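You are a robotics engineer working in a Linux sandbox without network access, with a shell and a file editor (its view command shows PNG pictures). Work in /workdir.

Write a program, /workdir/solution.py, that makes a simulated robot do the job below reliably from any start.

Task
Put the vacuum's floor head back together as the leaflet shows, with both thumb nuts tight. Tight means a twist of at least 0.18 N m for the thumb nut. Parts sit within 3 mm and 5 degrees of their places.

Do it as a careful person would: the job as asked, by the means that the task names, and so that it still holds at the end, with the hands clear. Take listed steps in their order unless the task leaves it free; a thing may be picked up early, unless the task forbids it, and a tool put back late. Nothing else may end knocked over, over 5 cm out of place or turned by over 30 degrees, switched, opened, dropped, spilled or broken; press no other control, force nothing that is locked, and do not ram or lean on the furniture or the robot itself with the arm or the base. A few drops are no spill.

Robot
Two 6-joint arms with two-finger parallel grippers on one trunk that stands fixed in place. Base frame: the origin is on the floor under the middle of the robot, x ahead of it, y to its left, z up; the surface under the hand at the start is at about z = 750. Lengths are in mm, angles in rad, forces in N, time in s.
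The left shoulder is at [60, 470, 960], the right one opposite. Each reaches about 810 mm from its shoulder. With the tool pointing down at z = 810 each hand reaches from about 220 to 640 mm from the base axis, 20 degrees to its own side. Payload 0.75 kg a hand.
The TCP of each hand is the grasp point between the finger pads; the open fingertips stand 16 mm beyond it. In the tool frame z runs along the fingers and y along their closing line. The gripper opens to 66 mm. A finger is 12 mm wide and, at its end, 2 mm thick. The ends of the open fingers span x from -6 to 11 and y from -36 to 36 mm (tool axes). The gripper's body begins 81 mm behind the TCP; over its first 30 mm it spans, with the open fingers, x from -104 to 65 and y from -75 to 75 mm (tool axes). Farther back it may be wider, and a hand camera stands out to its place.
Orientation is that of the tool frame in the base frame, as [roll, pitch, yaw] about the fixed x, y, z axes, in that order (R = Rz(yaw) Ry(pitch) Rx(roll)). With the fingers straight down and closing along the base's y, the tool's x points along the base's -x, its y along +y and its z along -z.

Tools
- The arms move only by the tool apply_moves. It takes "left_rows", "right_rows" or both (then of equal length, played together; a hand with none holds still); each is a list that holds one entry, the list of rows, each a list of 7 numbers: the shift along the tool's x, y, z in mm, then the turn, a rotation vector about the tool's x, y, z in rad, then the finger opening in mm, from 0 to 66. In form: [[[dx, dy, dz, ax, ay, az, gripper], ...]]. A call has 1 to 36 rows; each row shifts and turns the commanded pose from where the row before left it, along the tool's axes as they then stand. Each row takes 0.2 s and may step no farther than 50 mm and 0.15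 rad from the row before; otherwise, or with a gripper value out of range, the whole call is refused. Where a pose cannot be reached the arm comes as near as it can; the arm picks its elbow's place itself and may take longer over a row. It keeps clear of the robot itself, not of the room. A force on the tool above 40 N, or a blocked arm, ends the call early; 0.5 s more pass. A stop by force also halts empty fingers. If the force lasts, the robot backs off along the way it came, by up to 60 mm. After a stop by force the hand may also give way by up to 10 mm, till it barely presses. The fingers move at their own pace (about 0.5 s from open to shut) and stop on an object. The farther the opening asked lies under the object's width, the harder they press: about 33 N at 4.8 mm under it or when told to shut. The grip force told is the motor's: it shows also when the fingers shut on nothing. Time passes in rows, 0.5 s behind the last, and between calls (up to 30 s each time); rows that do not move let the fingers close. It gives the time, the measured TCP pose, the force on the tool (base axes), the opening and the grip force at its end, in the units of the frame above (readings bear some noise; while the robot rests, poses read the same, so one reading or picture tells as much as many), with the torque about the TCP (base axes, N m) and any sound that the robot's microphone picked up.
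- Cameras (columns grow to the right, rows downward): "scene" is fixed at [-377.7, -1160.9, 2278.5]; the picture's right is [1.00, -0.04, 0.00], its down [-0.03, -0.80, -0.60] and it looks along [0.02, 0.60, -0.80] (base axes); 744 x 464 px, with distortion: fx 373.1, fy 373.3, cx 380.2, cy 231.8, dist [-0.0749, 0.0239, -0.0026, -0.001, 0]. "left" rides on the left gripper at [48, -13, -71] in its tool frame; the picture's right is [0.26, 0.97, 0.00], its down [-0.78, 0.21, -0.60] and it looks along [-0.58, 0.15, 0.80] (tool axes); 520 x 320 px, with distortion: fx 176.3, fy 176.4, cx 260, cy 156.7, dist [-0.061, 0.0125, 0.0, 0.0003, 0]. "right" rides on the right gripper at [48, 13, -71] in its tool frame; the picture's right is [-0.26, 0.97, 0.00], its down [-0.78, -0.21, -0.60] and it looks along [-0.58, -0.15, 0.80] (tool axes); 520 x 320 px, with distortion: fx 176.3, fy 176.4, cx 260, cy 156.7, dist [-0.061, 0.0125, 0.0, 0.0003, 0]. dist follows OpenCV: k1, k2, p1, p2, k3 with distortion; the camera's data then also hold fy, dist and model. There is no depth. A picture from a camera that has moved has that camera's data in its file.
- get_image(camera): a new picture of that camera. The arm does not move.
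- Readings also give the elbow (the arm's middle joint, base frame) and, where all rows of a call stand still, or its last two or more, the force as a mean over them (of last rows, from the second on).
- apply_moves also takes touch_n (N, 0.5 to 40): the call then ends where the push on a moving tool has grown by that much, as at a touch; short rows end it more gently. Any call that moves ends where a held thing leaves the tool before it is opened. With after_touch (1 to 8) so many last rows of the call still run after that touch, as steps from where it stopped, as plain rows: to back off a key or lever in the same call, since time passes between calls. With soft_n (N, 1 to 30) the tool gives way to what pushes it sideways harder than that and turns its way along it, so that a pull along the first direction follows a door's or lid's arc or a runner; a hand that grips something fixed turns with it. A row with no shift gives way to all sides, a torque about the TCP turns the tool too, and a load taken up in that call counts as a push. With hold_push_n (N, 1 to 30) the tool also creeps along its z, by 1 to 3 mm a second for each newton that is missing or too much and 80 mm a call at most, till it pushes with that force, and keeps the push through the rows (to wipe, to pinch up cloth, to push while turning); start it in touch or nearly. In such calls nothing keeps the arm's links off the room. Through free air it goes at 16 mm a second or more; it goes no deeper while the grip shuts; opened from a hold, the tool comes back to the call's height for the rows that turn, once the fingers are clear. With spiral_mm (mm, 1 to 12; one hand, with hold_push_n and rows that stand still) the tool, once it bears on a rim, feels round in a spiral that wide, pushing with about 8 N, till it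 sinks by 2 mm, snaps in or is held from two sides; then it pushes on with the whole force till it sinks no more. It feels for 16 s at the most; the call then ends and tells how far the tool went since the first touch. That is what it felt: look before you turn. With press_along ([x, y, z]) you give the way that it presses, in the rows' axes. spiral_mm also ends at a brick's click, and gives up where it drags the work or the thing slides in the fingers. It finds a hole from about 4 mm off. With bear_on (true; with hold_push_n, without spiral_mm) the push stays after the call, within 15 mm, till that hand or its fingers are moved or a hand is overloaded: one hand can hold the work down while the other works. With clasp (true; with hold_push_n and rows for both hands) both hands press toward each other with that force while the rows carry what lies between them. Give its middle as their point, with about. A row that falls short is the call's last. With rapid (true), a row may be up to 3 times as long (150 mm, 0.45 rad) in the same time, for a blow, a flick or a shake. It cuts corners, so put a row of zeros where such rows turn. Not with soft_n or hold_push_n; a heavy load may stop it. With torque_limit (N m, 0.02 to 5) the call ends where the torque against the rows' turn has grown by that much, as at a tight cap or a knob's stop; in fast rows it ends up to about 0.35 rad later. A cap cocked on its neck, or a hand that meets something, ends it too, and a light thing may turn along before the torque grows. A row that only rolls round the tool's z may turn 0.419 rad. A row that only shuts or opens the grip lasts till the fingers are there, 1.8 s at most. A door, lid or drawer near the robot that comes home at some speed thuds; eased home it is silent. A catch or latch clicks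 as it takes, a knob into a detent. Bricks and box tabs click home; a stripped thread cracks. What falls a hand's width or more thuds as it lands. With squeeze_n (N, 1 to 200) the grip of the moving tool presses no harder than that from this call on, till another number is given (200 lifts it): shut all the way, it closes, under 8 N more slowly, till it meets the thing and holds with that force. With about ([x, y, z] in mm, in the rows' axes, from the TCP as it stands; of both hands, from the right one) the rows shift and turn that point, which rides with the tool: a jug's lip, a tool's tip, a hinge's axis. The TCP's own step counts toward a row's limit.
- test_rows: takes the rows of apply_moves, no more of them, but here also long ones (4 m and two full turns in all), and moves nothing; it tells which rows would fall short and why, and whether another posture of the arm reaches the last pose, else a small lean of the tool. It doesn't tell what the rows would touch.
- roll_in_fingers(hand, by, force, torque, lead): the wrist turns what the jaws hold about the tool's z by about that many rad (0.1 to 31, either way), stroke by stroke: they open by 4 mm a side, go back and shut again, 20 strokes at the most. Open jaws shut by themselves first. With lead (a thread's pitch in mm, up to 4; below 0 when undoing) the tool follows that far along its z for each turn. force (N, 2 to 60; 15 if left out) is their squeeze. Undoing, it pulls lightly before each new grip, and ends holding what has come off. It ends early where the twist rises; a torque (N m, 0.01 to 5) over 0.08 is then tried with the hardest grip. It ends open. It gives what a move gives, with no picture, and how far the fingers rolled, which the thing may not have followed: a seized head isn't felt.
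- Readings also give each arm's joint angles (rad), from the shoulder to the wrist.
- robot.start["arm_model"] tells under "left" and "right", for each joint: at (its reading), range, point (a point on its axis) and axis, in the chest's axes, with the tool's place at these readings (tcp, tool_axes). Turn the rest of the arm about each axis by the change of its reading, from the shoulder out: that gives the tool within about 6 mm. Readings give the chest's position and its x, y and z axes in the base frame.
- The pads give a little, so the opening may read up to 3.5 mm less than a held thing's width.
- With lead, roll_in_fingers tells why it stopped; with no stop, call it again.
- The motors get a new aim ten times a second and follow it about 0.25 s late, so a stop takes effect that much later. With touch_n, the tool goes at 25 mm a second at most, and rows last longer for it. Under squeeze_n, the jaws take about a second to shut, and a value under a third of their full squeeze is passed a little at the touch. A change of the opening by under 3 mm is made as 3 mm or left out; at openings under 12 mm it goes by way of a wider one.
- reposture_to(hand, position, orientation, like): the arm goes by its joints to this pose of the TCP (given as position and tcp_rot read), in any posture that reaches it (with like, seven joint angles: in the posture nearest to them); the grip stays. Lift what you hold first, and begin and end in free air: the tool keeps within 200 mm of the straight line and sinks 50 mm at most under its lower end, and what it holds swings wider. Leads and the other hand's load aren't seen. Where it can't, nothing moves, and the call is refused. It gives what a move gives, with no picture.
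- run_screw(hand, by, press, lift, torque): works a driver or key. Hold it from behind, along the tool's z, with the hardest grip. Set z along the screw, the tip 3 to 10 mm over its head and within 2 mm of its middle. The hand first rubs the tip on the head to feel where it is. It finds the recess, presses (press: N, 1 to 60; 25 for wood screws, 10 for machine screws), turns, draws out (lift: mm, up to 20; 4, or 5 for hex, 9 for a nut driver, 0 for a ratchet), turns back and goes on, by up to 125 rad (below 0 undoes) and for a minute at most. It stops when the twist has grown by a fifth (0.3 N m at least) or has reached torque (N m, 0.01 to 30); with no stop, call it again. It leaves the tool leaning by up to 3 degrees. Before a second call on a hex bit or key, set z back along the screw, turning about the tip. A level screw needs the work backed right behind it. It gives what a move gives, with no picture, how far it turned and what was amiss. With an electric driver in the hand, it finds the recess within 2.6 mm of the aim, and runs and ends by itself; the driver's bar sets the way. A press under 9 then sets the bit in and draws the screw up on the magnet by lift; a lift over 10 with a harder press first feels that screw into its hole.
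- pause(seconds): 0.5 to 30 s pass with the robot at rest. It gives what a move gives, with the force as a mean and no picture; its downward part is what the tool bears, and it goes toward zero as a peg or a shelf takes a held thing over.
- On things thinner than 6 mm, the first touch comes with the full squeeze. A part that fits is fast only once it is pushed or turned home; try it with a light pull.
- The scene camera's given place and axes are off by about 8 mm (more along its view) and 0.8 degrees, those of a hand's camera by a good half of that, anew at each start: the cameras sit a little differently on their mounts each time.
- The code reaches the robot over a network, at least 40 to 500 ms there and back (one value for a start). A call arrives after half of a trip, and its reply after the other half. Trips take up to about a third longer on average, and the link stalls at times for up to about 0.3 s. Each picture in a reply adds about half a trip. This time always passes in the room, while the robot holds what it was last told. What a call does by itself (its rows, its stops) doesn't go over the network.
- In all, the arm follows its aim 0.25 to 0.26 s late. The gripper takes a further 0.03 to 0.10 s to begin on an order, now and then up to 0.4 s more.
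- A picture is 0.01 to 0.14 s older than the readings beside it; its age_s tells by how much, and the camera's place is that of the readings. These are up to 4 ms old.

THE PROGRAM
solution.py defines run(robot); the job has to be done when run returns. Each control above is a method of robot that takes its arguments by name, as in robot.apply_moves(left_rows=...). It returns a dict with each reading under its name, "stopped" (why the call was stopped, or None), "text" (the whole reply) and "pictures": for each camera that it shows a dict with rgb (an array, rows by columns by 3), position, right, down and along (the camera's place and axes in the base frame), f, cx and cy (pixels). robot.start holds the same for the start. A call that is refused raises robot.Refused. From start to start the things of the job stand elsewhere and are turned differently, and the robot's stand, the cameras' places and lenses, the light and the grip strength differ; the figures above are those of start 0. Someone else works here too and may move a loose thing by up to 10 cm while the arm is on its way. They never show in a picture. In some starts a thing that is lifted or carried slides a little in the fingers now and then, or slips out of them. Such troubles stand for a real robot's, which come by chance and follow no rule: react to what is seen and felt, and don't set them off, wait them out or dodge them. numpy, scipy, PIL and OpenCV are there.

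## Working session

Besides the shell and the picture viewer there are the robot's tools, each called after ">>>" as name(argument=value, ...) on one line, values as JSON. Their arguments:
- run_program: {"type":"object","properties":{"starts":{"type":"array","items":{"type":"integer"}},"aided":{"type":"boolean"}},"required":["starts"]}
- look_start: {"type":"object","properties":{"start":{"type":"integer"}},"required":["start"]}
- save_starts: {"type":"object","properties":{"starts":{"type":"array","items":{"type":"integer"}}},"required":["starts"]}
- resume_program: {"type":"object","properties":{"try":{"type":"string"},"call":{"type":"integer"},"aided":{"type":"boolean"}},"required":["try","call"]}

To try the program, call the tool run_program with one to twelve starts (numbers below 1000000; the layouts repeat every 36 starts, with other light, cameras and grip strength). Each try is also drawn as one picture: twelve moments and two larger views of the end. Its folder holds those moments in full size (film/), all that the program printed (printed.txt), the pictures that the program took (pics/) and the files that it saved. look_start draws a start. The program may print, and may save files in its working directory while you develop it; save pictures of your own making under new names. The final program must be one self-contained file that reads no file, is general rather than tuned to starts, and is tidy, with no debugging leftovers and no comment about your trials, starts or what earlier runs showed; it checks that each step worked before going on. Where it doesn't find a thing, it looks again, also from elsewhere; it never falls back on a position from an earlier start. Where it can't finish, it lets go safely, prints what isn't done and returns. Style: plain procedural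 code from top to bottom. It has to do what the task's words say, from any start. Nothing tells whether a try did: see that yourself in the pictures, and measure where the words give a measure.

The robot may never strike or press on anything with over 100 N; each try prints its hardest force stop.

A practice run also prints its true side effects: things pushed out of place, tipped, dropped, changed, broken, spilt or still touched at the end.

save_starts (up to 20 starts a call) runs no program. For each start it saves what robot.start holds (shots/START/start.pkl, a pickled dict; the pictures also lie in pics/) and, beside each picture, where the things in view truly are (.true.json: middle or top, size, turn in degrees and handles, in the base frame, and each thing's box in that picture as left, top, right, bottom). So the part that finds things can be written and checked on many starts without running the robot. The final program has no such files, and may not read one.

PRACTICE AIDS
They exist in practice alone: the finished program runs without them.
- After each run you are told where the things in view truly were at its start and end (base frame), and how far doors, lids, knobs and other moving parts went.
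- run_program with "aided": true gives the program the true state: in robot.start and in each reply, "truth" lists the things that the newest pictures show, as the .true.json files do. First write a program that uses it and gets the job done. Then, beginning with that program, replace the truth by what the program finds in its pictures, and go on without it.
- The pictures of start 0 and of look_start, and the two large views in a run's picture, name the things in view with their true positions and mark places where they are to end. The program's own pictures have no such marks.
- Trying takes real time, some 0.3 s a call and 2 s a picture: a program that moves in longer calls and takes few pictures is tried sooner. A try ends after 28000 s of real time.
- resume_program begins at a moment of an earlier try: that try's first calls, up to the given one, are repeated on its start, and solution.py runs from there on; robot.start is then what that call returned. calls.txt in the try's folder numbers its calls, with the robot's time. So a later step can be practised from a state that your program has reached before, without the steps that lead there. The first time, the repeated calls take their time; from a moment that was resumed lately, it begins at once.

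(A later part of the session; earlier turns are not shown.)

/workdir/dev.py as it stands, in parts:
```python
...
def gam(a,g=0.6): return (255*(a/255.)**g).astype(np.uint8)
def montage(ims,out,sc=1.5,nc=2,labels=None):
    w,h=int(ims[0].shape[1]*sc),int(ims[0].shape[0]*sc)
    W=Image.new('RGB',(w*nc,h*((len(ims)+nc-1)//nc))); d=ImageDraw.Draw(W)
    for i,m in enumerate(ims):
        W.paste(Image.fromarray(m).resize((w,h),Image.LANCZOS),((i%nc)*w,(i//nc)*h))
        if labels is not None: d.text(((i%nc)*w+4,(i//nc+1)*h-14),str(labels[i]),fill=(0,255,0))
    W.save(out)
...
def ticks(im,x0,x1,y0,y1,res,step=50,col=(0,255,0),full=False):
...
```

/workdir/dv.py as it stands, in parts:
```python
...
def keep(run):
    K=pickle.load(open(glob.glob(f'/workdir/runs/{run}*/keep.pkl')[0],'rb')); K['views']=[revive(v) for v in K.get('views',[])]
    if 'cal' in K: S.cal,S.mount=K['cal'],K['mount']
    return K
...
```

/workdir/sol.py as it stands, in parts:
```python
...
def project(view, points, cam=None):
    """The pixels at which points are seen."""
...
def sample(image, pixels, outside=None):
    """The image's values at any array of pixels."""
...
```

```bash
cd /workdir && cat src/d_model.py src/hook.py xl.py x4.py x5.py
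```

```text
# ---------------------------------------------------------------- the parts' shapes

def prism(corners, low, high, axes=(0, 1, 2), smooth=False):
    """A convex solid: its face planes, its corners, and its edges with the normals on both sides."""
    A, count = np.eye(3)[list(axes)], len(corners)
    foot, top = [np.c_[corners, np.full(count, z)] @ A for z in (low, high)]
    normals = unit(np.c_[(np.roll(corners, -1, 0) - corners)[:, ::-1] * [1, -1], np.zeros(count)]) @ A
    edges = []
    for i in range(count):
        edges += [(foot[i - 1], foot[i], normals[i - 1], -A[2], False),
                  (top[i - 1], top[i], normals[i - 1], A[2], False),
                  (foot[i], top[i], normals[i - 1], normals[i], smooth)]
    planes = np.r_[np.c_[normals, (normals * foot).sum(1)], [[*-A[2], -low], [*A[2], high]]]
    return SimpleNamespace(planes=planes, corners=np.r_[foot, top], edges=edges)


def box(x0, x1, y0, y1, z0, z1):
    y0, y1 = sorted((y0, y1))
    return prism(np.array([(x0, y0), (x1, y0), (x1, y1), (x0, y1)], float), z0, z1)


def cylinder(radius, low, high, axes=(0, 1, 2), centre=(0, 0), sides=24):
    angles = np.arange(sides) * 2 * np.pi / sides
    return prism(centre + radius * np.c_[np.cos(angles), np.sin(angles)], low, high, axes, smooth=True)


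def depth_in(solids, points):
    """How far points lie inside the solids; below zero outside."""
    return np.max([(solid.planes[:, 3] - points @ solid.planes[:, :3].T).min(-1) for solid in solids], 0)


def shape(solids, spacing):
    """A union of solids, with points along those of their edges that are edges of the whole."""
    edges = [edge for solid in solids for edge in solid.edges]
    counts = [max(1, int(norm(edge[1] - edge[0]) / spacing)) for edge in edges]
    a, b, one, two, smooth = [np.repeat([edge[k] for edge in edges], counts, 0) for k in range(5)]
    points = a + np.concatenate([(np.arange(count) + .5) / count for count in counts])[:, None] * (b - a)
    filled = sum(depth_in(solids, points + .15 * (i * one + j * two)) > 0 for i, j in ((1, 1), (1, -1), (-1, 1)))
    keep = (filled == 0) | (filled == 2) & ~smooth
    return SimpleNamespace(solids=solids, points=points[keep], along=unit(b - a)[keep], one=one[keep],
                           two=two[keep], smooth=smooth[keep], hollow=filled[keep] == 2,
                           size=norm(points).max())


def both_sides(*boxes):
    return [box(x0, x1, side * y0, side * y1, z0, z1) for x0, x1, y0, y1, z0, z1 in boxes for side in (1, -1)]


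ALONG_X = (1, 2, 0)
SHAPES = {
    "housing": shape([box(-90.2, 30.1, -125.1, 125.1, 0, 4.2), box(-90.2, -86, -125.1, 125.1, 4.2, 39.6),
                      box(-38, -33.9, -125.1, 125.1, 4.2, 39.6), box(-33.9, 30.1, -80.6, 80.6, 4.2, 30),
                      *both_sides(*[(x0, x1, y0, y1, 4.2, 39.6) for x0, x1 in ((-86, -82.2), (-41.8, -38))
                                    for y0, y1 in ((107, 109.9), (122.9, 125.1))]),
                      *both_sides((-33.9, 30.1, 116, 125.1, 4.2, 30), (-33.9, -24, 89.3, 107.3, 4.2, 30),
                                  (20, 30.1, 89.3, 107.3, 4.2, 30)),
                      *both_sides(*[(x0, x1, y0, y1, 4.2, z) for y0, y1 in ((80.6, 89.3), (107.3, 116))
                                    for x0, x1, z in ((-33.9, -5.5, 30), (-5.5, 1.5, 23), (1.5, 30.1, 30))]),
                      *[cylinder(2.9, 30, 44.5, centre=(-2, y), sides=12) for y in (52.3, -52.3)]], 3),
    "block": shape([box(-5.8, 5.8, -23.45, 23.45, -17.4, -1.8), *both_sides((-5.8, 5.8, 4.7, 23.45, -1.8, 17.4))], 2),
    "roller": shape([cylinder(13.7, -102.7, 102.7, ALONG_X), cylinder(3.9, -119.9, 119.9, ALONG_X, sides=12)], 3),
    "wheel": shape([cylinder(19.5, -6.5, 6.5, ALONG_X), cylinder(13, -6.9, 6.9, ALONG_X),
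                    cylinder(2.8, -15.8, 15.8, ALONG_X, sides=12)], 2),
    "plate": shape([box(-60.3, -47.7, -125.2, 125.2, 6, 6.5), box(-16.3, .1, -125.2, 125.2, 6, 6.5),
                    box(-3, .1, -125.2, 125.2, -4.7, 6), box(.1, 60.3, -88, 88, -4.7, -4.2),
                    box(.1, 57.2, -14, 14, -4.2, 5.6),
                    *both_sides((-47.7, -16.3, 31.7, 38.3, 6, 6.5), (-47.7, -16.3, 101.9, 125.2, 6, 6.5),
                                (.1, 60.3, 108.4, 125.2, -4.7, -4.2), (.1, 6.5, 88, 108.4, -4.7, -4.2),
                                (50, 60.3, 88, 108.4, -4.7, -4.2)),
                    *[cylinder(3.5, -4.5, -4, centre=(28.1, y), sides=12) for y in (52, -52)]], 3),
    "nut": shape([cylinder(13.1, -6, 5.8), cylinder(2.9, -6.2, 6, sides=12)], 2)}


# ---------------------------------------------------------------- fitting shapes to pictures

def hidden(solids, eye, points):
    """Which points cannot be seen from eye for the solids between."""
    way, result = unit(eye - points), np.zeros(len(points), bool)
    for solid in solids:
        slope = way @ solid.planes[:, :3].T + 1e-9
        reach = (solid.planes[:, 3] - .05 - points @ solid.planes[:, :3].T) / slope
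        result |= np.where(slope < 0, reach, .4).max(1).clip(.4) < np.where(slope > 0, reach, 1e9).min(1)
    return result


def edges_seen(view, kind, T, others=()):
    """The points on a part's edges that a picture should show, their pixels and the normals there."""
    form, eye = SHAPES[kind], carry(inv(T), view.cam[:3, 3])
    one, two = [((eye - form.points) * normal).sum(1) > 0 for normal in (form.one, form.two)]
    ok = np.where(form.smooth, one != two, one | two | form.hollow)
    points = carry(T, form.points)
    pixels = project(view, points)
    along = project(view, points + .5 * form.along @ T[:3, :3].T) - pixels
    ok &= (sample(view.free, pixels, 0) > .99) & (norm(along) > .1) & (carry(inv(view.cam), points)[:, 2] > 20)
    ok[ok] = ~hidden(form.solids, eye, form.points[ok])
    for other in others:
        back = inv(other.T)
        ok[ok] = ~hidden(SHAPES[other.kind].solids, carry(back, view.cam[:3, 3]), carry(back, points[ok]))
    return points[ok], pixels[ok], unit(along[ok])[:, ::-1] * [1, -1]


def edges_across(view, pixels, normals, reach):
    """Looks along the normals in half pixels: the steps, and at each where its edge lies and how clear it is."""
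    steps = np.arange(-reach - 1, reach + 1.01, .5)
    profile = sum(sample(view.smooth, (pixels + aside * normals[:, ::-1] * [1, -1])[:, None]
                         + steps[:, None] * normals[:, None]) for aside in (-1.2, 0, 1.2)) / 3
    slope = norm(profile[:, 2:] - profile[:, :-2])
    before, at, after = slope[:, :-2], slope[:, 1:-1], slope[:, 2:]
    offsets = steps[2:-2] + np.clip(.25 * (before - after) / np.minimum(before - 2 * at + after, -1e-6), -.5, .5)
    contrast = at / (40 + profile[:, 2:-2].mean(2))
    return offsets, np.sqrt(np.clip((contrast - .02) / .2, 0, 1)) * ((at >= after) & (at > before))


def pixel_slopes(view, points, normals, frame):
    """How far the pixels move along their normals as the points shift and turn with frame."""
    pixels = project(view, points)
    slopes = np.stack([((project(view, points + .1 * axis) - pixels) * normals).sum(1) / .1
                       for axis in frame[:3, :3].T], 1)
    return np.c_[slopes, np.cross(carry(inv(frame), points), slopes)]


def search(kind, T, views, spread, others, frame, reach=22):
    """The shift and turn in frame's axes, of about the size spread, that lays most edges on the pictures'."""
    clear, J = [], []
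    for view in views:
        points, pixels, normals = edges_seen(view, kind, T, others)
        if len(points):
            clear.append(edges_across(view, pixels, normals, reach)[1])
            J.append(pixel_slopes(view, points, normals, frame))
    if not J:
        return np.zeros(6)
    every = sum(map(len, J)) // 400 + 1
    clear, J = np.vstack(clear)[::every].astype(np.float32), np.vstack(J)[::every]
    dice = np.random.default_rng(0)
    errors = np.r_[np.zeros((1, 6)), dice.normal(size=(3000, 6)) * spread]
    for blur, keep in ((1.4, 60), (1.1, 20), (.8, 5), (.6, 1)):
        support = np.minimum(cv2.GaussianBlur(clear, (13, 1), 2 * blur) * blur * 5, 1)
        columns = np.clip(np.round(2 * (errors @ J.T + reach)).astype(int), 0, 4 * reach)
        scores = support[np.arange(len(J)), columns].mean(1) - .006 * norm(errors / spread) ** 2
        best = errors[np.argsort(-scores)[:keep]]
        stride = np.minimum(np.array(spread) / 3, .7 * blur / (np.sqrt((J ** 2).mean(0)) + 1e-9))
        errors = np.r_[best, np.repeat(best, 900 // keep, 0) + dice.normal(size=(900, 6)) * stride]
    return best[0]


def fit(kind, T, views, spread, others=(), frame=None):
    """Fits a part's edges to the pictures. spread is how far it may shift and turn in frame's axes.

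    Gives the pose, the share of its edges that the pictures bear out, and how many points were seen."""
    frame, spread = pose(T[:3, 3]) if frame is None else frame, np.maximum(spread, 1e-5)
    held, error = inv(frame) @ T, search(kind, T, views, spread, others, frame)
    for reach in (3, 2, 1.5, 1.5, 1.5):
        moved = frame @ pose(error[:3], turn(error[3:]))
        H, g, borne, count = np.diag(spread ** -2), -error / spread ** 2, 0, 0
        for view in views:
            points, pixels, normals = edges_seen(view, kind, moved @ held, others)
            if len(points) < 5:
                continue
            offsets, clear = edges_across(view, pixels, normals, reach)
            nearest = np.arange(len(points)), (clear * np.exp(-.5 * (offsets / (.6 * reach)) ** 2)).argmax(1)
            off, clear = offsets[nearest], clear[nearest]
            J = pixel_slopes(view, points, normals, pose(moved[:3, 3], frame))
            JW = J.T * clear / (1 + (off / (.4 * reach)) ** 2) ** 2 / (.25 * reach ** 2)
            H, g = H + JW @ J, g + JW @ off
            borne, count = borne + (clear * np.exp(-off ** 2)).sum(), count + len(points)
        error = error + np.linalg.solve(H, g)
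    return frame @ pose(error[:3], turn(error[3:])) @ held, borne / max(count, 1), count


# ---- dev only
import pickle, time, traceback, os
np.set_printoptions(precision=2, suppress=True, linewidth=220)
LOG=[]
class Spy:
    def __init__(s,r): s.r=r; s.start=r.start; s.Refused=r.Refused; s.n=0; LOG.append(('start',{},r.start))
    def __getattr__(s,name):
        def f(**kw):
            out=getattr(s.r,name)(**kw); s.n+=1; LOG.append((name,kw,out))
            if name!='get_image':
                ex=' | '.join(l for l in out['text'].split('\n') if not l.startswith(('left_','right_','chest','clock','stops so far')) and 'joints allow' not in l)
                if ex: print(f'   [{s.n}] {name}:',ex[:VERB])
            return out
        return f
VERB=260
KEEP={}
def dump():
    pickle.dump(LOG,open('log.pkl','wb')); pickle.dump(KEEP,open('keep.pkl','wb'))
def truth(cam='scene'):
    r=S.robot.get_image(camera=cam); T=r.get('truth') or []
    return T['things'] if isinstance(T,dict) else T
KIND={'bearing block':'block','small wheel':'wheel','brush roller':'roller','sole plate':'plate','thumb nut':'nut','floor head housing':'housing'}
def true_parts(L=None):
    L=L or truth()
    b=[t for t in L if 'board' in t['name']][0]; B=flat(*b['centre'][:2],759,np.radians(b['yaw']+90)); P=[]
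    for t in L:
        k=KIND.get(t['name'])
        if k and k!='housing': P.append(SimpleNamespace(kind=k,T=inv(B)@flat(*t['centre'],np.radians(t['yaw']+(90 if k=='plate' else 0))),tilt=t['tilt']))
    return P
def tell(kind=None):
    print('  TRUE',' | '.join(f"{p.kind} {p.T[:3,3].round(1)} {np.degrees(heading(p.T[:3,0])):.0f} t{p.tilt}" for p in true_parts() if kind in (None,p.kind)))
def store(v,parts=(),tag=''):
    KEEP.setdefault('views',[]).append({**{k:x for k,x in v.__dict__.items() if k in('hand','q','K','dist','width','located','cam','tip')},'rgb':v.rgb.astype(np.uint8),'free':v.free.astype(np.uint8),'parts':[SimpleNamespace(kind=p.kind,T=p.T.copy()) for p in parts],'tag':tag})
def G(A,B):
    g=gap(A,B); return f"{g[:3].round(1)} {(g[3:]*1000).round(0)}"
def save_state():
    KEEP['S']={k:v for k,v in S.__dict__.items() if k not in('robot','reply','views')}; KEEP['cal']=S.cal; KEEP['mount']=S.mount
def settle(hand, place, tolerance=.7, tries=4):
    for _ in range(tries):
        if norm((place - tip_at(hand)[:3, 3]) * [1, 1, .3]) < tolerance: break
        creep(hand, place)
def best_pose(hand,place,yaws):
    c=[downward(place,y) for y in yaws]; c=[T for T in c if reaches(hand,T)]
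    return min(c,key=lambda T:abs(joints_for(hand,T)[5]))
def pick(hand,part,offset,closing,opening):
    def target():
        a=heading(part.T[:3,:3]@closing)-np.pi/2
        return best_pose(hand,carry(part.T,offset),(a,a+np.pi))
    S.grip[hand]=66
    travel(hand,shifted(target(),45*Z)); v=look(hand)
    old=part.T; part.T,share,n=fit(part.kind,part.T,[v],[3,3,.5,.005,.005,.1]); store(v,[part],'pre')
    print('pre',v.located,G(old,part.T),round(share,2),n)
    T=target(); S.grip[hand]=opening
    glide(hand,shifted(T,18*Z),speed=60); creep(hand,T[:3,3]+8*Z); creep(hand,T[:3,3]); settle(hand,T[:3,3],1)
    print('at',G(tip_at(hand),T))
    w=jaws(hand,0); part.grip=inv(tip_at(hand))@part.T; print('width',w,'grip',part.grip[:3,3])
    glide(hand,shifted(tip_at(hand),50*Z),speed=80)
def in_hand(hand,part,v,others=()):
    T0=v.tip@part.grip
    T,share,n=fit(part.kind,T0,[v],[1,1,.5,.03,.04,.03],others,frame=v.tip)
    g=inv(v.tip)@T; print('in hand',G(part.grip,g),round(share,2),n); part.grip=g; part.T=T
def run(robot):
    begin(Spy(robot))
    try:
        P=true_parts(); H=SimpleNamespace(kind='housing',T=np.eye(4)); h='left'
        find_board(h)
        for x,y,yaw in ((0,300,-1.57),(0,100,-1.57),(-120,230,0)): travel(h,vantage(h,(x,y,0),250,yaw)); look(h)
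        b=sorted([p for p in P if p.kind=='block'],key=lambda p:-p.T[1,3])[0]
        pick(h,b,(0,0,-8),X,30); v=look(h); in_hand(h,b,v); store(v,[b],'lifted')
        seat=flat(-62,116.4,22,np.pi/2)
        seat=min([seat@flat(0,0,0,a) for a in (0,np.pi)],key=lambda s:norm(gap(s@inv(b.grip),downward((0,0,0)))[3:]))
        def measure():
            v=look(h); T,_,_=fit('block',v.tip@b.grip,[v],[1,.5,1,.02,.08,.02],[H],frame=v.tip); b.T=T; b.grip=inv(v.tip)@T
            H.T,share,n=fit('housing',flat(-1.5,0),[v],[2.5,1.5,0,0,0,.01],[b]); return v
        corner=np.array([-38.,109.9,40]); VV=np.array([23.5,-6,-18])
        for k in range(10):
            tx,ty=[(.22,.1),(.15,.07)][k%2]
            def rot(a,c,w): return turn(-w*Z)@turn(tx*a*X)@turn(ty*c*Y)
            def goal(d,a=1,c=1,w=.025):
                Rt=rot(a,c,w); return H.T@pose(corner+np.array(d)*[1,-1,1]-Rt@VV,Rt@seat[:3,:3])@inv(b.grip)
            def vertex(*o): 
                T=inv(H.T)@tip_at(h)@b.grip; return ((carry(T,seat[:3,:3].T@VV)-corner)*[1,-1,1]).round(1),(1000*turn_of(T[:3,:3]@seat[:3,:3].T@rot(*o).T)).round()
            travel(h,goal((-2,-3.5,10))); measure()
            T=goal((-2,-3.5,3))
            if norm(gap(tip_at(h),T)[3:])>.03: glide(h,shifted(T,3*Z),speed=25)
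            settle(h,T[:3,3],.7,3); e=vertex(1,1,.025)
            creep(h,goal((-2,-3.5,-2.5))[:3,3]); e1=vertex(1,1,.025)
            glide(h,goal((1,2,-4)),goal((1.5,2,-6),.8,0),goal((1.5,2,-7),.6,0,-.03),goal((1.5,2,-7.5),.3,0,.03),goal((1,1.5,-8),0,0,-.025),goal((1,1,-9),0,0,0),speed=15,free=False); e2=vertex(0,0,0)
            v=measure(); f=vertex(0,0,0); store(v,[b,H],f'tap {k}')
            print(k,'hover',*e,'dip',e1[0],'up',e2[0],*f,'H',H.T[:2,3].round(1),'rot',round(1000*b.grip[2,1]))
            if f[0][2]<-6:
                glide(h,goal((-.5,-.5,-37),0,0,0),speed=40,free=False); print('    seat',*vertex(0,0,0))
            S.aim[h]=S.q[h].copy()
            glide(h,goal((-.5,-.5,12),0,0,0),speed=40)
        tell('block')
    except Exception: traceback.print_exc(file=__import__('sys').stdout)
    save_state(); dump()
VERB=400
def run(robot):
    begin(Spy(robot))
    try:
        H=SimpleNamespace(kind='housing',T=np.eye(4))
        find_board('left'); h='left' if S.cal[1]>-25 else 'right'; sd=SIDE[h]
        if h=='right': find_board(h)
        for x,y,yaw in ((0,300,-1.57),(0,100,-1.57),(-120,230,0)): travel(h,vantage(h,(x,y*sd,0),250,yaw*sd)); look(h)
        goal=np.array([445,0.]); d=goal-S.cal[:2]; print('board',S.cal[:4],'d',d)
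        for y in sd*np.arange(-60,91,10):
            c=[downward((-88,y,10),yaw,-lean*sd*X) for lean in (0,.1,.2) for yaw in (-sd*np.pi/2,)]
            c=[T for T in c if reaches(h,T,shifted(T,60*Z))]
            if c and sd*y>=np.clip(sd*-88*d[1]/-d[0]*-1*-1,-60,90)-5: break
        T=c[0]; print('grip at',T[:3,3],T[:3,2])
        S.grip[h]=30; travel(h,shifted(T,55*Z)); look(h); glide(h,shifted(T,20*Z),speed=50); creep(h,T[:3,3]); settle(h,T[:3,3],1.5); print(G(tip_at(h),T),jaws(h,0))
        T0=tip_at(h); u=np.r_[turn(-S.cal[3]*Z)[:2,:2]@unit(d),0]; C=T0
        for k in range(22):
            C=shifted(C,10*u)
            q=joints_for(h,shifted(C,-3*Z)); ok=play(h,list(np.linspace(S.aim[h],q,4)[1:]),rest=2)
            g=gap(T0,tip_at(h)); print(k,ok,g[:3].round(1),(g[3:]*1000).round(),((S.aim[h]-S.q[h])*1000).round(),np.round(S.reply[h+'_mean force']))
            if not ok or g[:3]@u>norm(d)+3: break
        glide(h,tip_at(h),speed=20,free=False); print(G(T0,tip_at(h)))
        jaws(h,20); g=gap(T0,tip_at(h)); glide(h,shifted(tip_at(h),60*Z))
        S.cal[:2]+=g[:2]; loosen_board(8); travel(h,vantage(h,(-60,120*sd,0),220)); v=look(h); print(v.located,S.cal[:4]); store(v,[H])
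    except Exception: traceback.print_exc(file=__import__('sys').stdout)
    save_state(); dump()
VERB=400
```

```bash
cd /workdir && cat lay.py dv.py sv.py x1.py mk; ls; python lay.py | head -60; ls shots | head -50
```

```text
import json,glob,sys,pickle,numpy as np
def layout(s):
    seen={}
    for c in ['scene','left','right']:
        for t in json.load(open(f'/workdir/shots/{s%36}/pics/000_{c}.true.json'))['things']:
            seen[(t['name'],tuple(t['centre']))]=t
    return [seen[k] for k in sorted(seen)]
SHORT={'bearing block':'B','small wheel':'W','brush roller':'R','sole plate':'P','thumb nut':'N'}
if __name__=='__main__':
  for s in range(36):
    L=layout(s); b=[t for t in L if 'board' in t['name']][0]['centre']
    out=f'{s} ({b[0]:.0f},{b[1]:.0f})'
    for t in L:
        if t['name'] in SHORT:
            c=np.array(t['centre'])-[b[0],b[1],759]
            out+=f" {SHORT[t['name']]}{c[0]:.0f},{c[1]:.0f},{c[2]:.0f}"+(f"/{t['yaw']:.0f}" if t['name']!='thumb nut' else '')+(f"t{t['tilt']:.0f}" if t['tilt'] else '')
    print(out)
import pickle,sys,os,time,glob,numpy as np,cv2
os.system('cd /workdir; cat src/[a-z]_*.py > sol.py')
from sol import *
from dev import montage,gam
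from lay import layout
np.set_printoptions(precision=2,suppress=True,linewidth=220)
KIND={'bearing block':'block','small wheel':'wheel','brush roller':'roller','sole plate':'plate','thumb nut':'nut','floor head housing':'housing'}
def revive(v):
    v=SimpleNamespace(**v); v.rgb=v.rgb.astype(np.float32); v.free=v.free.astype(np.float32); v.smooth=cv2.GaussianBlur(v.rgb,(0,0),.6); return v
def keep(run):
    K=pickle.load(open(glob.glob(f'/workdir/runs/{run}*/keep.pkl')[0],'rb')); K['views']=[revive(v) for v in K.get('views',[])]
    if 'cal' in K: S.cal,S.mount=K['cal'],K['mount']
    return K
def true_parts(L):
    b=[t for t in L if 'board' in t['name']][0]; B=flat(*b['centre'][:2],759,np.radians(b['yaw']+90)); P=[]
    for t in L:
        k=KIND.get(t['name'])
        if k=='housing': P.append(SimpleNamespace(kind=k,T=np.eye(4),tilt=0))
        elif k: P.append(SimpleNamespace(kind=k,T=inv(B)@flat(*t['centre'],np.radians(t['yaw']+(90 if k=='plate' else 0))),tilt=t['tilt']))
    return P
def overlay(v,parts,sc=3,g=.7,others=True):
    im=cv2.resize(gam(v.rgb,g),None,fx=sc,fy=sc,interpolation=cv2.INTER_CUBIC)
    for p in parts:
        for u in edges_seen(v,p.kind,p.T,[o for o in parts if o is not p] if others else ())[1]: cv2.circle(im,tuple(((u+.5)*sc-.5).round().astype(int).tolist()),1 if sc>2.5 else 0,(0,255,255),-1)
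    return im
def crop(v,parts,place,half=40,sc=5,g=.6):
    c=project(v,np.array(place,float)).round().astype(int); im=np.pad(overlay(v,parts,sc,g),((200*sc,200*sc),(200*sc,200*sc),(0,0))); c=np.clip(c,-100,[620,420])+200
    return im[(c[1]-half)*sc:(c[1]+half)*sc,(c[0]-half)*sc:(c[0]+half)*sc]
from dv import *
K=keep(sys.argv[1]); idx=[int(a) for a in sys.argv[2].split(',')] if len(sys.argv)>2 and sys.argv[2]!='-' else range(len(K['views']))
sc=float(sys.argv[3]) if len(sys.argv)>3 else .6
V=[K['views'][i] for i in idx]
montage([overlay(v,v.parts)[:660,180:1380] for v in V],'pics/a.png',sc,int(1900/(1200*sc)),[f'{i} {v.tag}' for i,v in zip(idx,V)])
def run(robot):
    begin(Spy(robot))
    try:
        V=[]
        for h in HANDS:
            find_board(h); V+=survey(h); print(h,S.cal[:4],S.cal[OFFSETS[h]]*1000,S.cal[MOUNT[h]][:3],''.join(str(int(v.located)) for v in V))
        KEEP['views']=[{**v.__dict__,'rgb':v.rgb.astype(np.uint8),'free':v.free.astype(np.uint8)} for v in V]; KEEP['cal']=S.cal; KEEP['mount']=S.mount
        rng=np.random.default_rng(int(S.cal[4]*1e6)%1000); R=KEEP['R']=[]
        for k in range(MOTION):
                T=inv(flat(*S.cal[:4]))@downward((rng.uniform(380,440),-rng.uniform(60,200),759+65),rng.uniform(-1,1))
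                travel(h,shifted(T,20*Z)); row=[gap(tip_at(h),T)]
                for dz in (10,4,0,0,0):
                    G=shifted(T,dz*Z)
                    if k%2: creep(h,G[:3,3])
                    else: glide(h,G if norm(gap(tip_at(h),G)[3:])>.012 else pose(G[:3,3],tip_at(h)),speed=25)
                    row.append(gap(tip_at(h),G))
                R.append((k%2,row)); travel(h,shifted(T,[-30,-60,40]))
    except Exception: traceback.print_exc(file=__import__('sys').stdout)
    dump()
MOTION=6
#!/bin/bash
cd /workdir; cat src/[a-z]_*.py > sol.py; cat sol.py src/hook.py "$@" > solution.py; python -c "import solution"
base.py
c008.pkl
c008b.pkl
dev.py
dims.py
dv.py
f1.pkl
f1.py
grid0.py
lay.py
mdl0.py
mk
mont.py
old
pics
plot.py
runs
shots
sol.py
solution.py
src
start0
sv.py
t2.py
t3.py
t4.py
t5.py
t6.py
t7.py
t8.py
tab.py
x1.py
x2.py
x3.py
x4.py
x5.py
xl.py
0 (485,0) B-181,74,18/138 B-114,345,18/52 R90,250,16/-178 W-182,-333,20/-46 W140,-118,20/130 P45,-295,15/-90 N-142,-408,6 N-63,-162,6
1 (485,0) B-174,52,18/84 B-160,236,18/177 R38,283,16/132 W-179,-222,20/-131 W-170,-296,20/13 P45,-295,15/-90 N-186,-351,6 N-53,-429,6
2 (485,-50) B-203,144,9/12 B-144,334,18/-90 R-25,285,16/178 W-141,-340,20/57 W-76,-212,20/46 P87,-295,13/-109t2 N-167,-258,6 N-127,-140,6
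3 (535,0) B-164,125,18/129 B-133,336,18/68 R45,270,16/-16 W-173,-208,20/-9 W-163,28,20/52 P45,-295,15/-90 N-171,-156,6 N120,-135,6
4 (485,50) B-172,138,18/29 B-139,-36,18/178 R-50,236,16/-47t9 W-138,-149,20/139 W-116,-432,20/124 P45,-295,15/-90 N-106,-359,6 N-53,-257,6
5 (485,50) B-154,209,18/29 B-151,51,18/29 R34,375,16/134 W-74,-222,20/33 W139,-310,20/165 P45,-295,15/-90 N-196,-335,2t43 N-185,-397,6
6 (535,50) B-147,289,18/164 B-127,356,18/-176 R44,248,16/-50 W-138,38,20/155 W-58,-340,20/-13 P45,-295,15/-90 N-200,-353,0t25 N-84,-417,6
7 (485,-50) B-180,318,18/28 B-169,34,18/124 R40,370,16/62 W-172,-349,20/-134 W-142,-113,20/-93 P115,-291,7/-88 N-147,-167,6 N134,-134,6
8 (485,50) B-181,297,18/-151 B-119,277,18/132 R82,328,16/70 W-179,-337,20/-164 W-167,-26,20/-115 P45,-295,15/-90 N-199,-212,1t33 N-114,-254,6
9 (485,50) B-183,58,18/93 B-182,215,18/-102 R65,358,16/97 W-171,-350,20/66 W-86,-161,20/-175 P45,-295,15/-90 N-86,-427,6 N-54,-214,6
10 (485,-50) B-175,128,18/147 B-126,336,18/-168 R-105,345,16/102t67 W-176,-340,20/-117 W-129,-405,20/-1 P45,-295,15/-90 N131,-107,6 N136,-158,6
11 (485,50) B-164,-83,18/57 B-143,14,18/11 R-55,351,16/-118 W-60,-168,20/-28 W130,-92,20/-173 P45,-295,15/-90 N-196,-278,3t43 N-110,-428,6
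12 (485,100) B-172,97,18/-72 B-128,237,18/61 R53,352,16/-173 W-144,40,20/-123 W-91,-188,20/-122 P132,-357,10/-10t3 N-130,-322,6 N-89,-243,6
13 (485,50) B-164,177,18/107 B-122,72,18/-180 R98,301,16/-156 W-68,-363,20/0 W-52,-188,20/176 P45,-295,15/-90 N-181,-148,6 N-155,-446,2t44
14 (535,50) B-189,126,18/82 B-143,190,18/-177 R132,336,16/106t21 W-162,-79,20/179 W-148,-431,20/153 P45,-295,15/-90 N-67,-194,6 N151,-233,6
15 (485,-50) B-182,226,18/27 B-137,52,18/-127 R76,325,16/131 W-105,-418,20/-83 W-60,-290,20/-9 P45,-295,15/-90 N-179,-117,6 N-144,-274,6
16 (485,50) B-170,-47,18/179 B-109,171,18/-50 R99,407,16/119t67 W-184,37,20/-58 W-179,-342,20/-2 P87,-340,15/-94 N-181,-243,6 N-119,-336,6
17 (585,100) B-182,-87,18/-155 B-114,177,18/-16 R39,302,16/-18 W-173,-368,20/-6 W-157,51,20/42 P45,-295,15/-90 N-86,-336,6 N134,-257,6
18 (485,-50) B-134,83,18/-64 B-124,231,18/85 R49,327,16/-17 W-121,-183,20/-1 W-53,-208,20/160 P97,-301,16/-82t7 N-196,-196,3t42 N-196,-55,2t44
19 (485,-50) B-180,268,18/121 B-136,180,18/-32 R87,276,16/24 W-139,-110,20/38 W-56,-315,20/-95 P45,-295,15/-90 N-157,-271,6 N-138,-395,6
20 (535,-50) B-158,179,18/123 B-134,305,18/2 R2,361,18/112t1 W-174,-393,20/-146 W-78,-295,20/-90 P45,-295,15/-90 N-146,-323,6 N154,-132,6
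21 (535,-50) B-185,-10,18/-160 B-157,124,18/-155 R66,342,16/-170t42 W-187,-113,20/-116 W-64,-171,20/-14 P104,-272,15/88 N-171,-415,6 N-119,-434,6
22 (485,-50) B-166,281,18/104 B-163,155,18/-163 R-67,334,16/76 W-150,-327,20/41 W-79,-307,20/-172 P45,-295,15/-90 N-168,-260,6 N-61,-195,6
23 (535,-50) B-175,338,18/54 B-127,338,18/-173 R22,181,16/11 W-155,32,20/-3 W-152,-266,20/47 P45,-295,15/-90 N-81,-180,6 N128,-77,6
24 (535,100) B-155,79,18/104 B-128,19,18/171 R-84,322,16/4 W-133,-388,20/-10 W138,-210,20/-5 P45,-295,15/-90 N-177,-181,6 N-85,-156,6
25 (485,0) B-142,226,18/28 B-137,371,18/-19 R29,328,16/60 W-175,-279,20/92 W-151,-17,20/13 P45,-295,15/-90 N-151,-438,6 N138,-117,6
26 (535,0) B-188,199,18/129 B-105,387,18/-130 R59,314,16/30 W-130,-140,20/-32 W130,-98,20/-106 P99,-331,15/91 N-178,-381,6
27 (485,0) B-185,134,18/63 B-134,137,18/-162 R-71,299,16/24 W-149,40,20/72 W-135,-318,20/-44 P45,-295,15/-90 N-145,-377,6 N-131,-165,6
28 (535,0) B-180,347,18/-93 B128,112,18/-143 R72,272,16/116 W-134,-365,20/-4 W-70,-225,20/151 P78,-352,13/2t3 N-196,-170,2t46 N-131,-179,6
29 (485,-50) B-182,182,18/122 B-158,-106,18/89 R-5,201,16/-3 W-143,22,20/3 W-93,-321,20/-178 P45,-295,15/-90 N-71,-386,6 N-45,-302,6
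0
1
10
11
12
13
14
15
16
17
18
19
2
20
21
22
23
24
25
26
27
28
29
3
30
31
32
33
34
35
4
5
6
7
8
9Traceback (most recent call last):
  File "/workdir/lay.py", line 11, in <module>
    L=layout(s); b=[t for t in L if 'board' in t['name']][0]['centre']
                   ~~~~~~~~~~~~~~~~~~~~~~~~~~~~~~~~~~~~~~^^^
IndexError: list index out of range
```

View /workdir/start0/pics/000_scene.png

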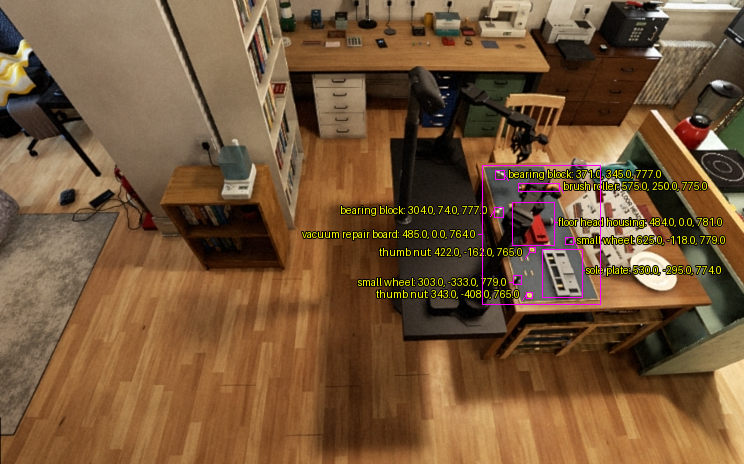

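```bash
cd /workdir && cat dev.py | head -40; cat > t9.py <<'E'
from dv import *
K=keep(sys.argv[1]); V=K['views']
montage([gam(v.rgb,.75) for v in V],'pics/a.png',.95,4,[f'{i} {v.hand} {v.located}' for i,v in enumerate(V)])
E
python t9.py 016_start10; ls runs
```

```text
from base import *
from PIL import Image, ImageDraw
def load(run):
    L=pickle.load(open(f'runs/{run}/log.pkl','rb'))
    return [dict(tag=t,hand=c,pic=r['pictures'][c],rd=l,truth=r.get('truth')) for t,c,r,l in L if t!='mv']
def gam(a,g=0.6): return (255*(a/255.)**g).astype(np.uint8)
def montage(ims,out,sc=1.5,nc=2,labels=None):
    w,h=int(ims[0].shape[1]*sc),int(ims[0].shape[0]*sc)
    W=Image.new('RGB',(w*nc,h*((len(ims)+nc-1)//nc))); d=ImageDraw.Draw(W)
    for i,m in enumerate(ims):
        W.paste(Image.fromarray(m).resize((w,h),Image.LANCZOS),((i%nc)*w,(i//nc)*h))
        if labels is not None: d.text(((i%nc)*w+4,(i//nc+1)*h-14),str(labels[i]),fill=(0,255,0))
    W.save(out)
def cam_of(p):
    R=np.array([p['right'],p['down'],p['along']]).T; U,_,V=np.linalg.svd(R)
    return np.array(p['position'],float),U@V
def proj(p,C,X):
    Y=(X-C[0])@C[1]; z=np.maximum(Y[...,2],1e-3); x=Y[...,0]/z; y=Y[...,1]/z; r2=np.minimum(x*x+y*y,5); k=p['dist']
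    f=1+k[0]*r2+k[1]*r2*r2
    return np.stack([p['cx']+p['f']*(x*f+2*k[2]*x*y+k[3]*(r2+2*x*x)),p['cy']+p['fy']*(y*f+k[2]*(r2+2*y*y)+2*k[3]*x*y)],-1)
def rect(p,C,z,x0,x1,y0,y1,res=.5,img=None):
    xs=np.arange(x1,x0,-res); ys=np.arange(y1,y0,-res)
    X=np.stack([*np.meshgrid(xs,ys,indexing='ij'),np.full((len(xs),len(ys)),z)],-1)
    uv=proj(p,C,X).astype(np.float32)
    return cv2.remap(p['rgb'] if img is None else img,uv[...,0],uv[...,1],cv2.INTER_CUBIC)
def ticks(im,x0,x1,y0,y1,res,step=50,col=(0,255,0),full=False):
    im=im.copy()
    for x in np.arange(np.ceil(x0/step)*step,x1,step):
        v=int(round((x1-x)/res)); cv2.putText(im,str(int(x)),(0,v),0,.35,col)
        for y in np.arange(np.ceil(y0/step)*step,y1,step):
            u=int(round((y1-y)/res)); cv2.drawMarker(im,(u,v),col,cv2.MARKER_CROSS,4,1)
    for y in np.arange(np.ceil(y0/step)*step,y1,step):
        u=int(round((y1-y)/res)); cv2.putText(im,str(int(y)),(u,10),0,.35,col)
    return im
def ridge(rgb,s=1.1):
    g=np.log(cv2.GaussianBlur(rgb.astype(np.float32).mean(2),(0,0),s)+8)
    a=cv2.Sobel(g,-1,2,0,ksize=1); b=cv2.Sobel(g,-1,0,2,ksize=1); c=cv2.Sobel(g,-1,1,1,ksize=3)/4
    return -(a+b)/2+np.sqrt(((a-b)/2)**2+c*c)
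002_start1
004_start0
005_start0
006_start0
007_start0
008_start0
009_start0
010_start0
011_start0
012_start0
013_start0
014_start0
015_start0
016_start10
016_start17
016_start2
016_start5
017_start0
018_start0
018_start25
019_start0
019_start25
020_start0
020_start1
020_start25
021_start12
021_start17
```

View /workdir/pics/a.png

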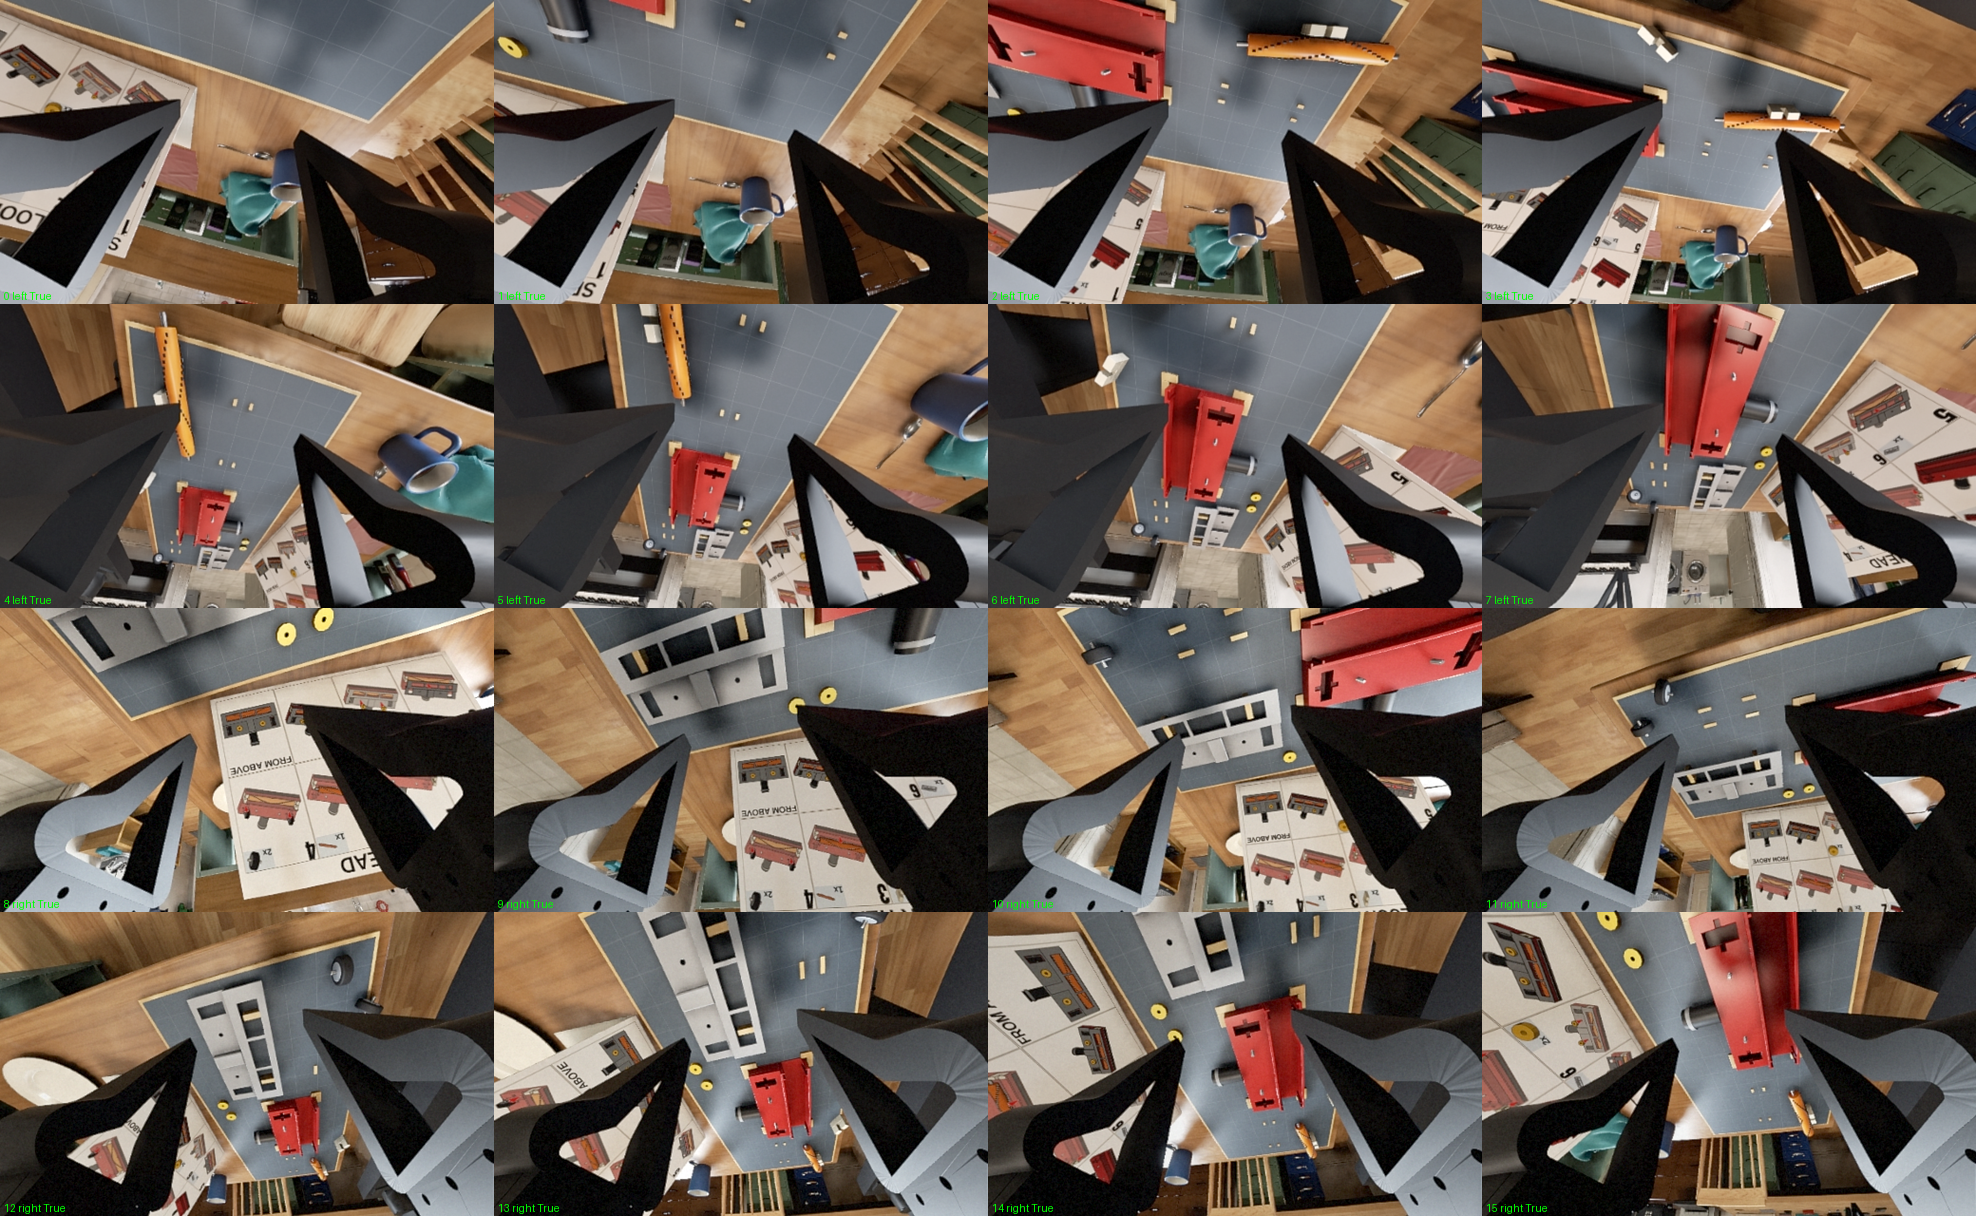

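```bash
cd /workdir && cat > t10.py <<'E'
from dv import *
from dev import ticks
def rect(v,z,x0,x1,y0,y1,res):
    xs=np.arange(x1,x0,-res); ys=np.arange(y1,y0,-res)
    P=np.stack([*np.meshgrid(xs,ys,indexing='ij'),np.full((len(xs),len(ys)),z)],-1)
    return ticks(gam(sample(v.rgb,project(v,P),0).clip(0,255),.75),x0,x1,y0,y1,res,20)
K=keep('016_start10'); V=K['views']
ims=[rect(V[5],5,-60,60,200,400,.33),rect(V[2],5,-60,60,200,400,.33),rect(V[1],5,-60,60,200,400,.33),
     rect(V[10],5,-170,-50,-350,-150,.33),rect(V[11],5,-170,-50,-350,-150,.33),rect(V[13],5,-170,-50,-350,-150,.33),
     rect(V[6],8,-120,0,0,200,.33),rect(V[6],8,-20,100,-40,160,.33),rect(V[15],20,10,130,-100,100,.33),
     rect(V[9],12,-30,90,-400,-200,.33),rect(V[13],12,-30,90,-400,-200,.33),rect(V[14],8,-110,10,-200,0,.33)]
montage(ims,'pics/a.png',1,3)
E
python t10.py
```

```text
(no output)
```

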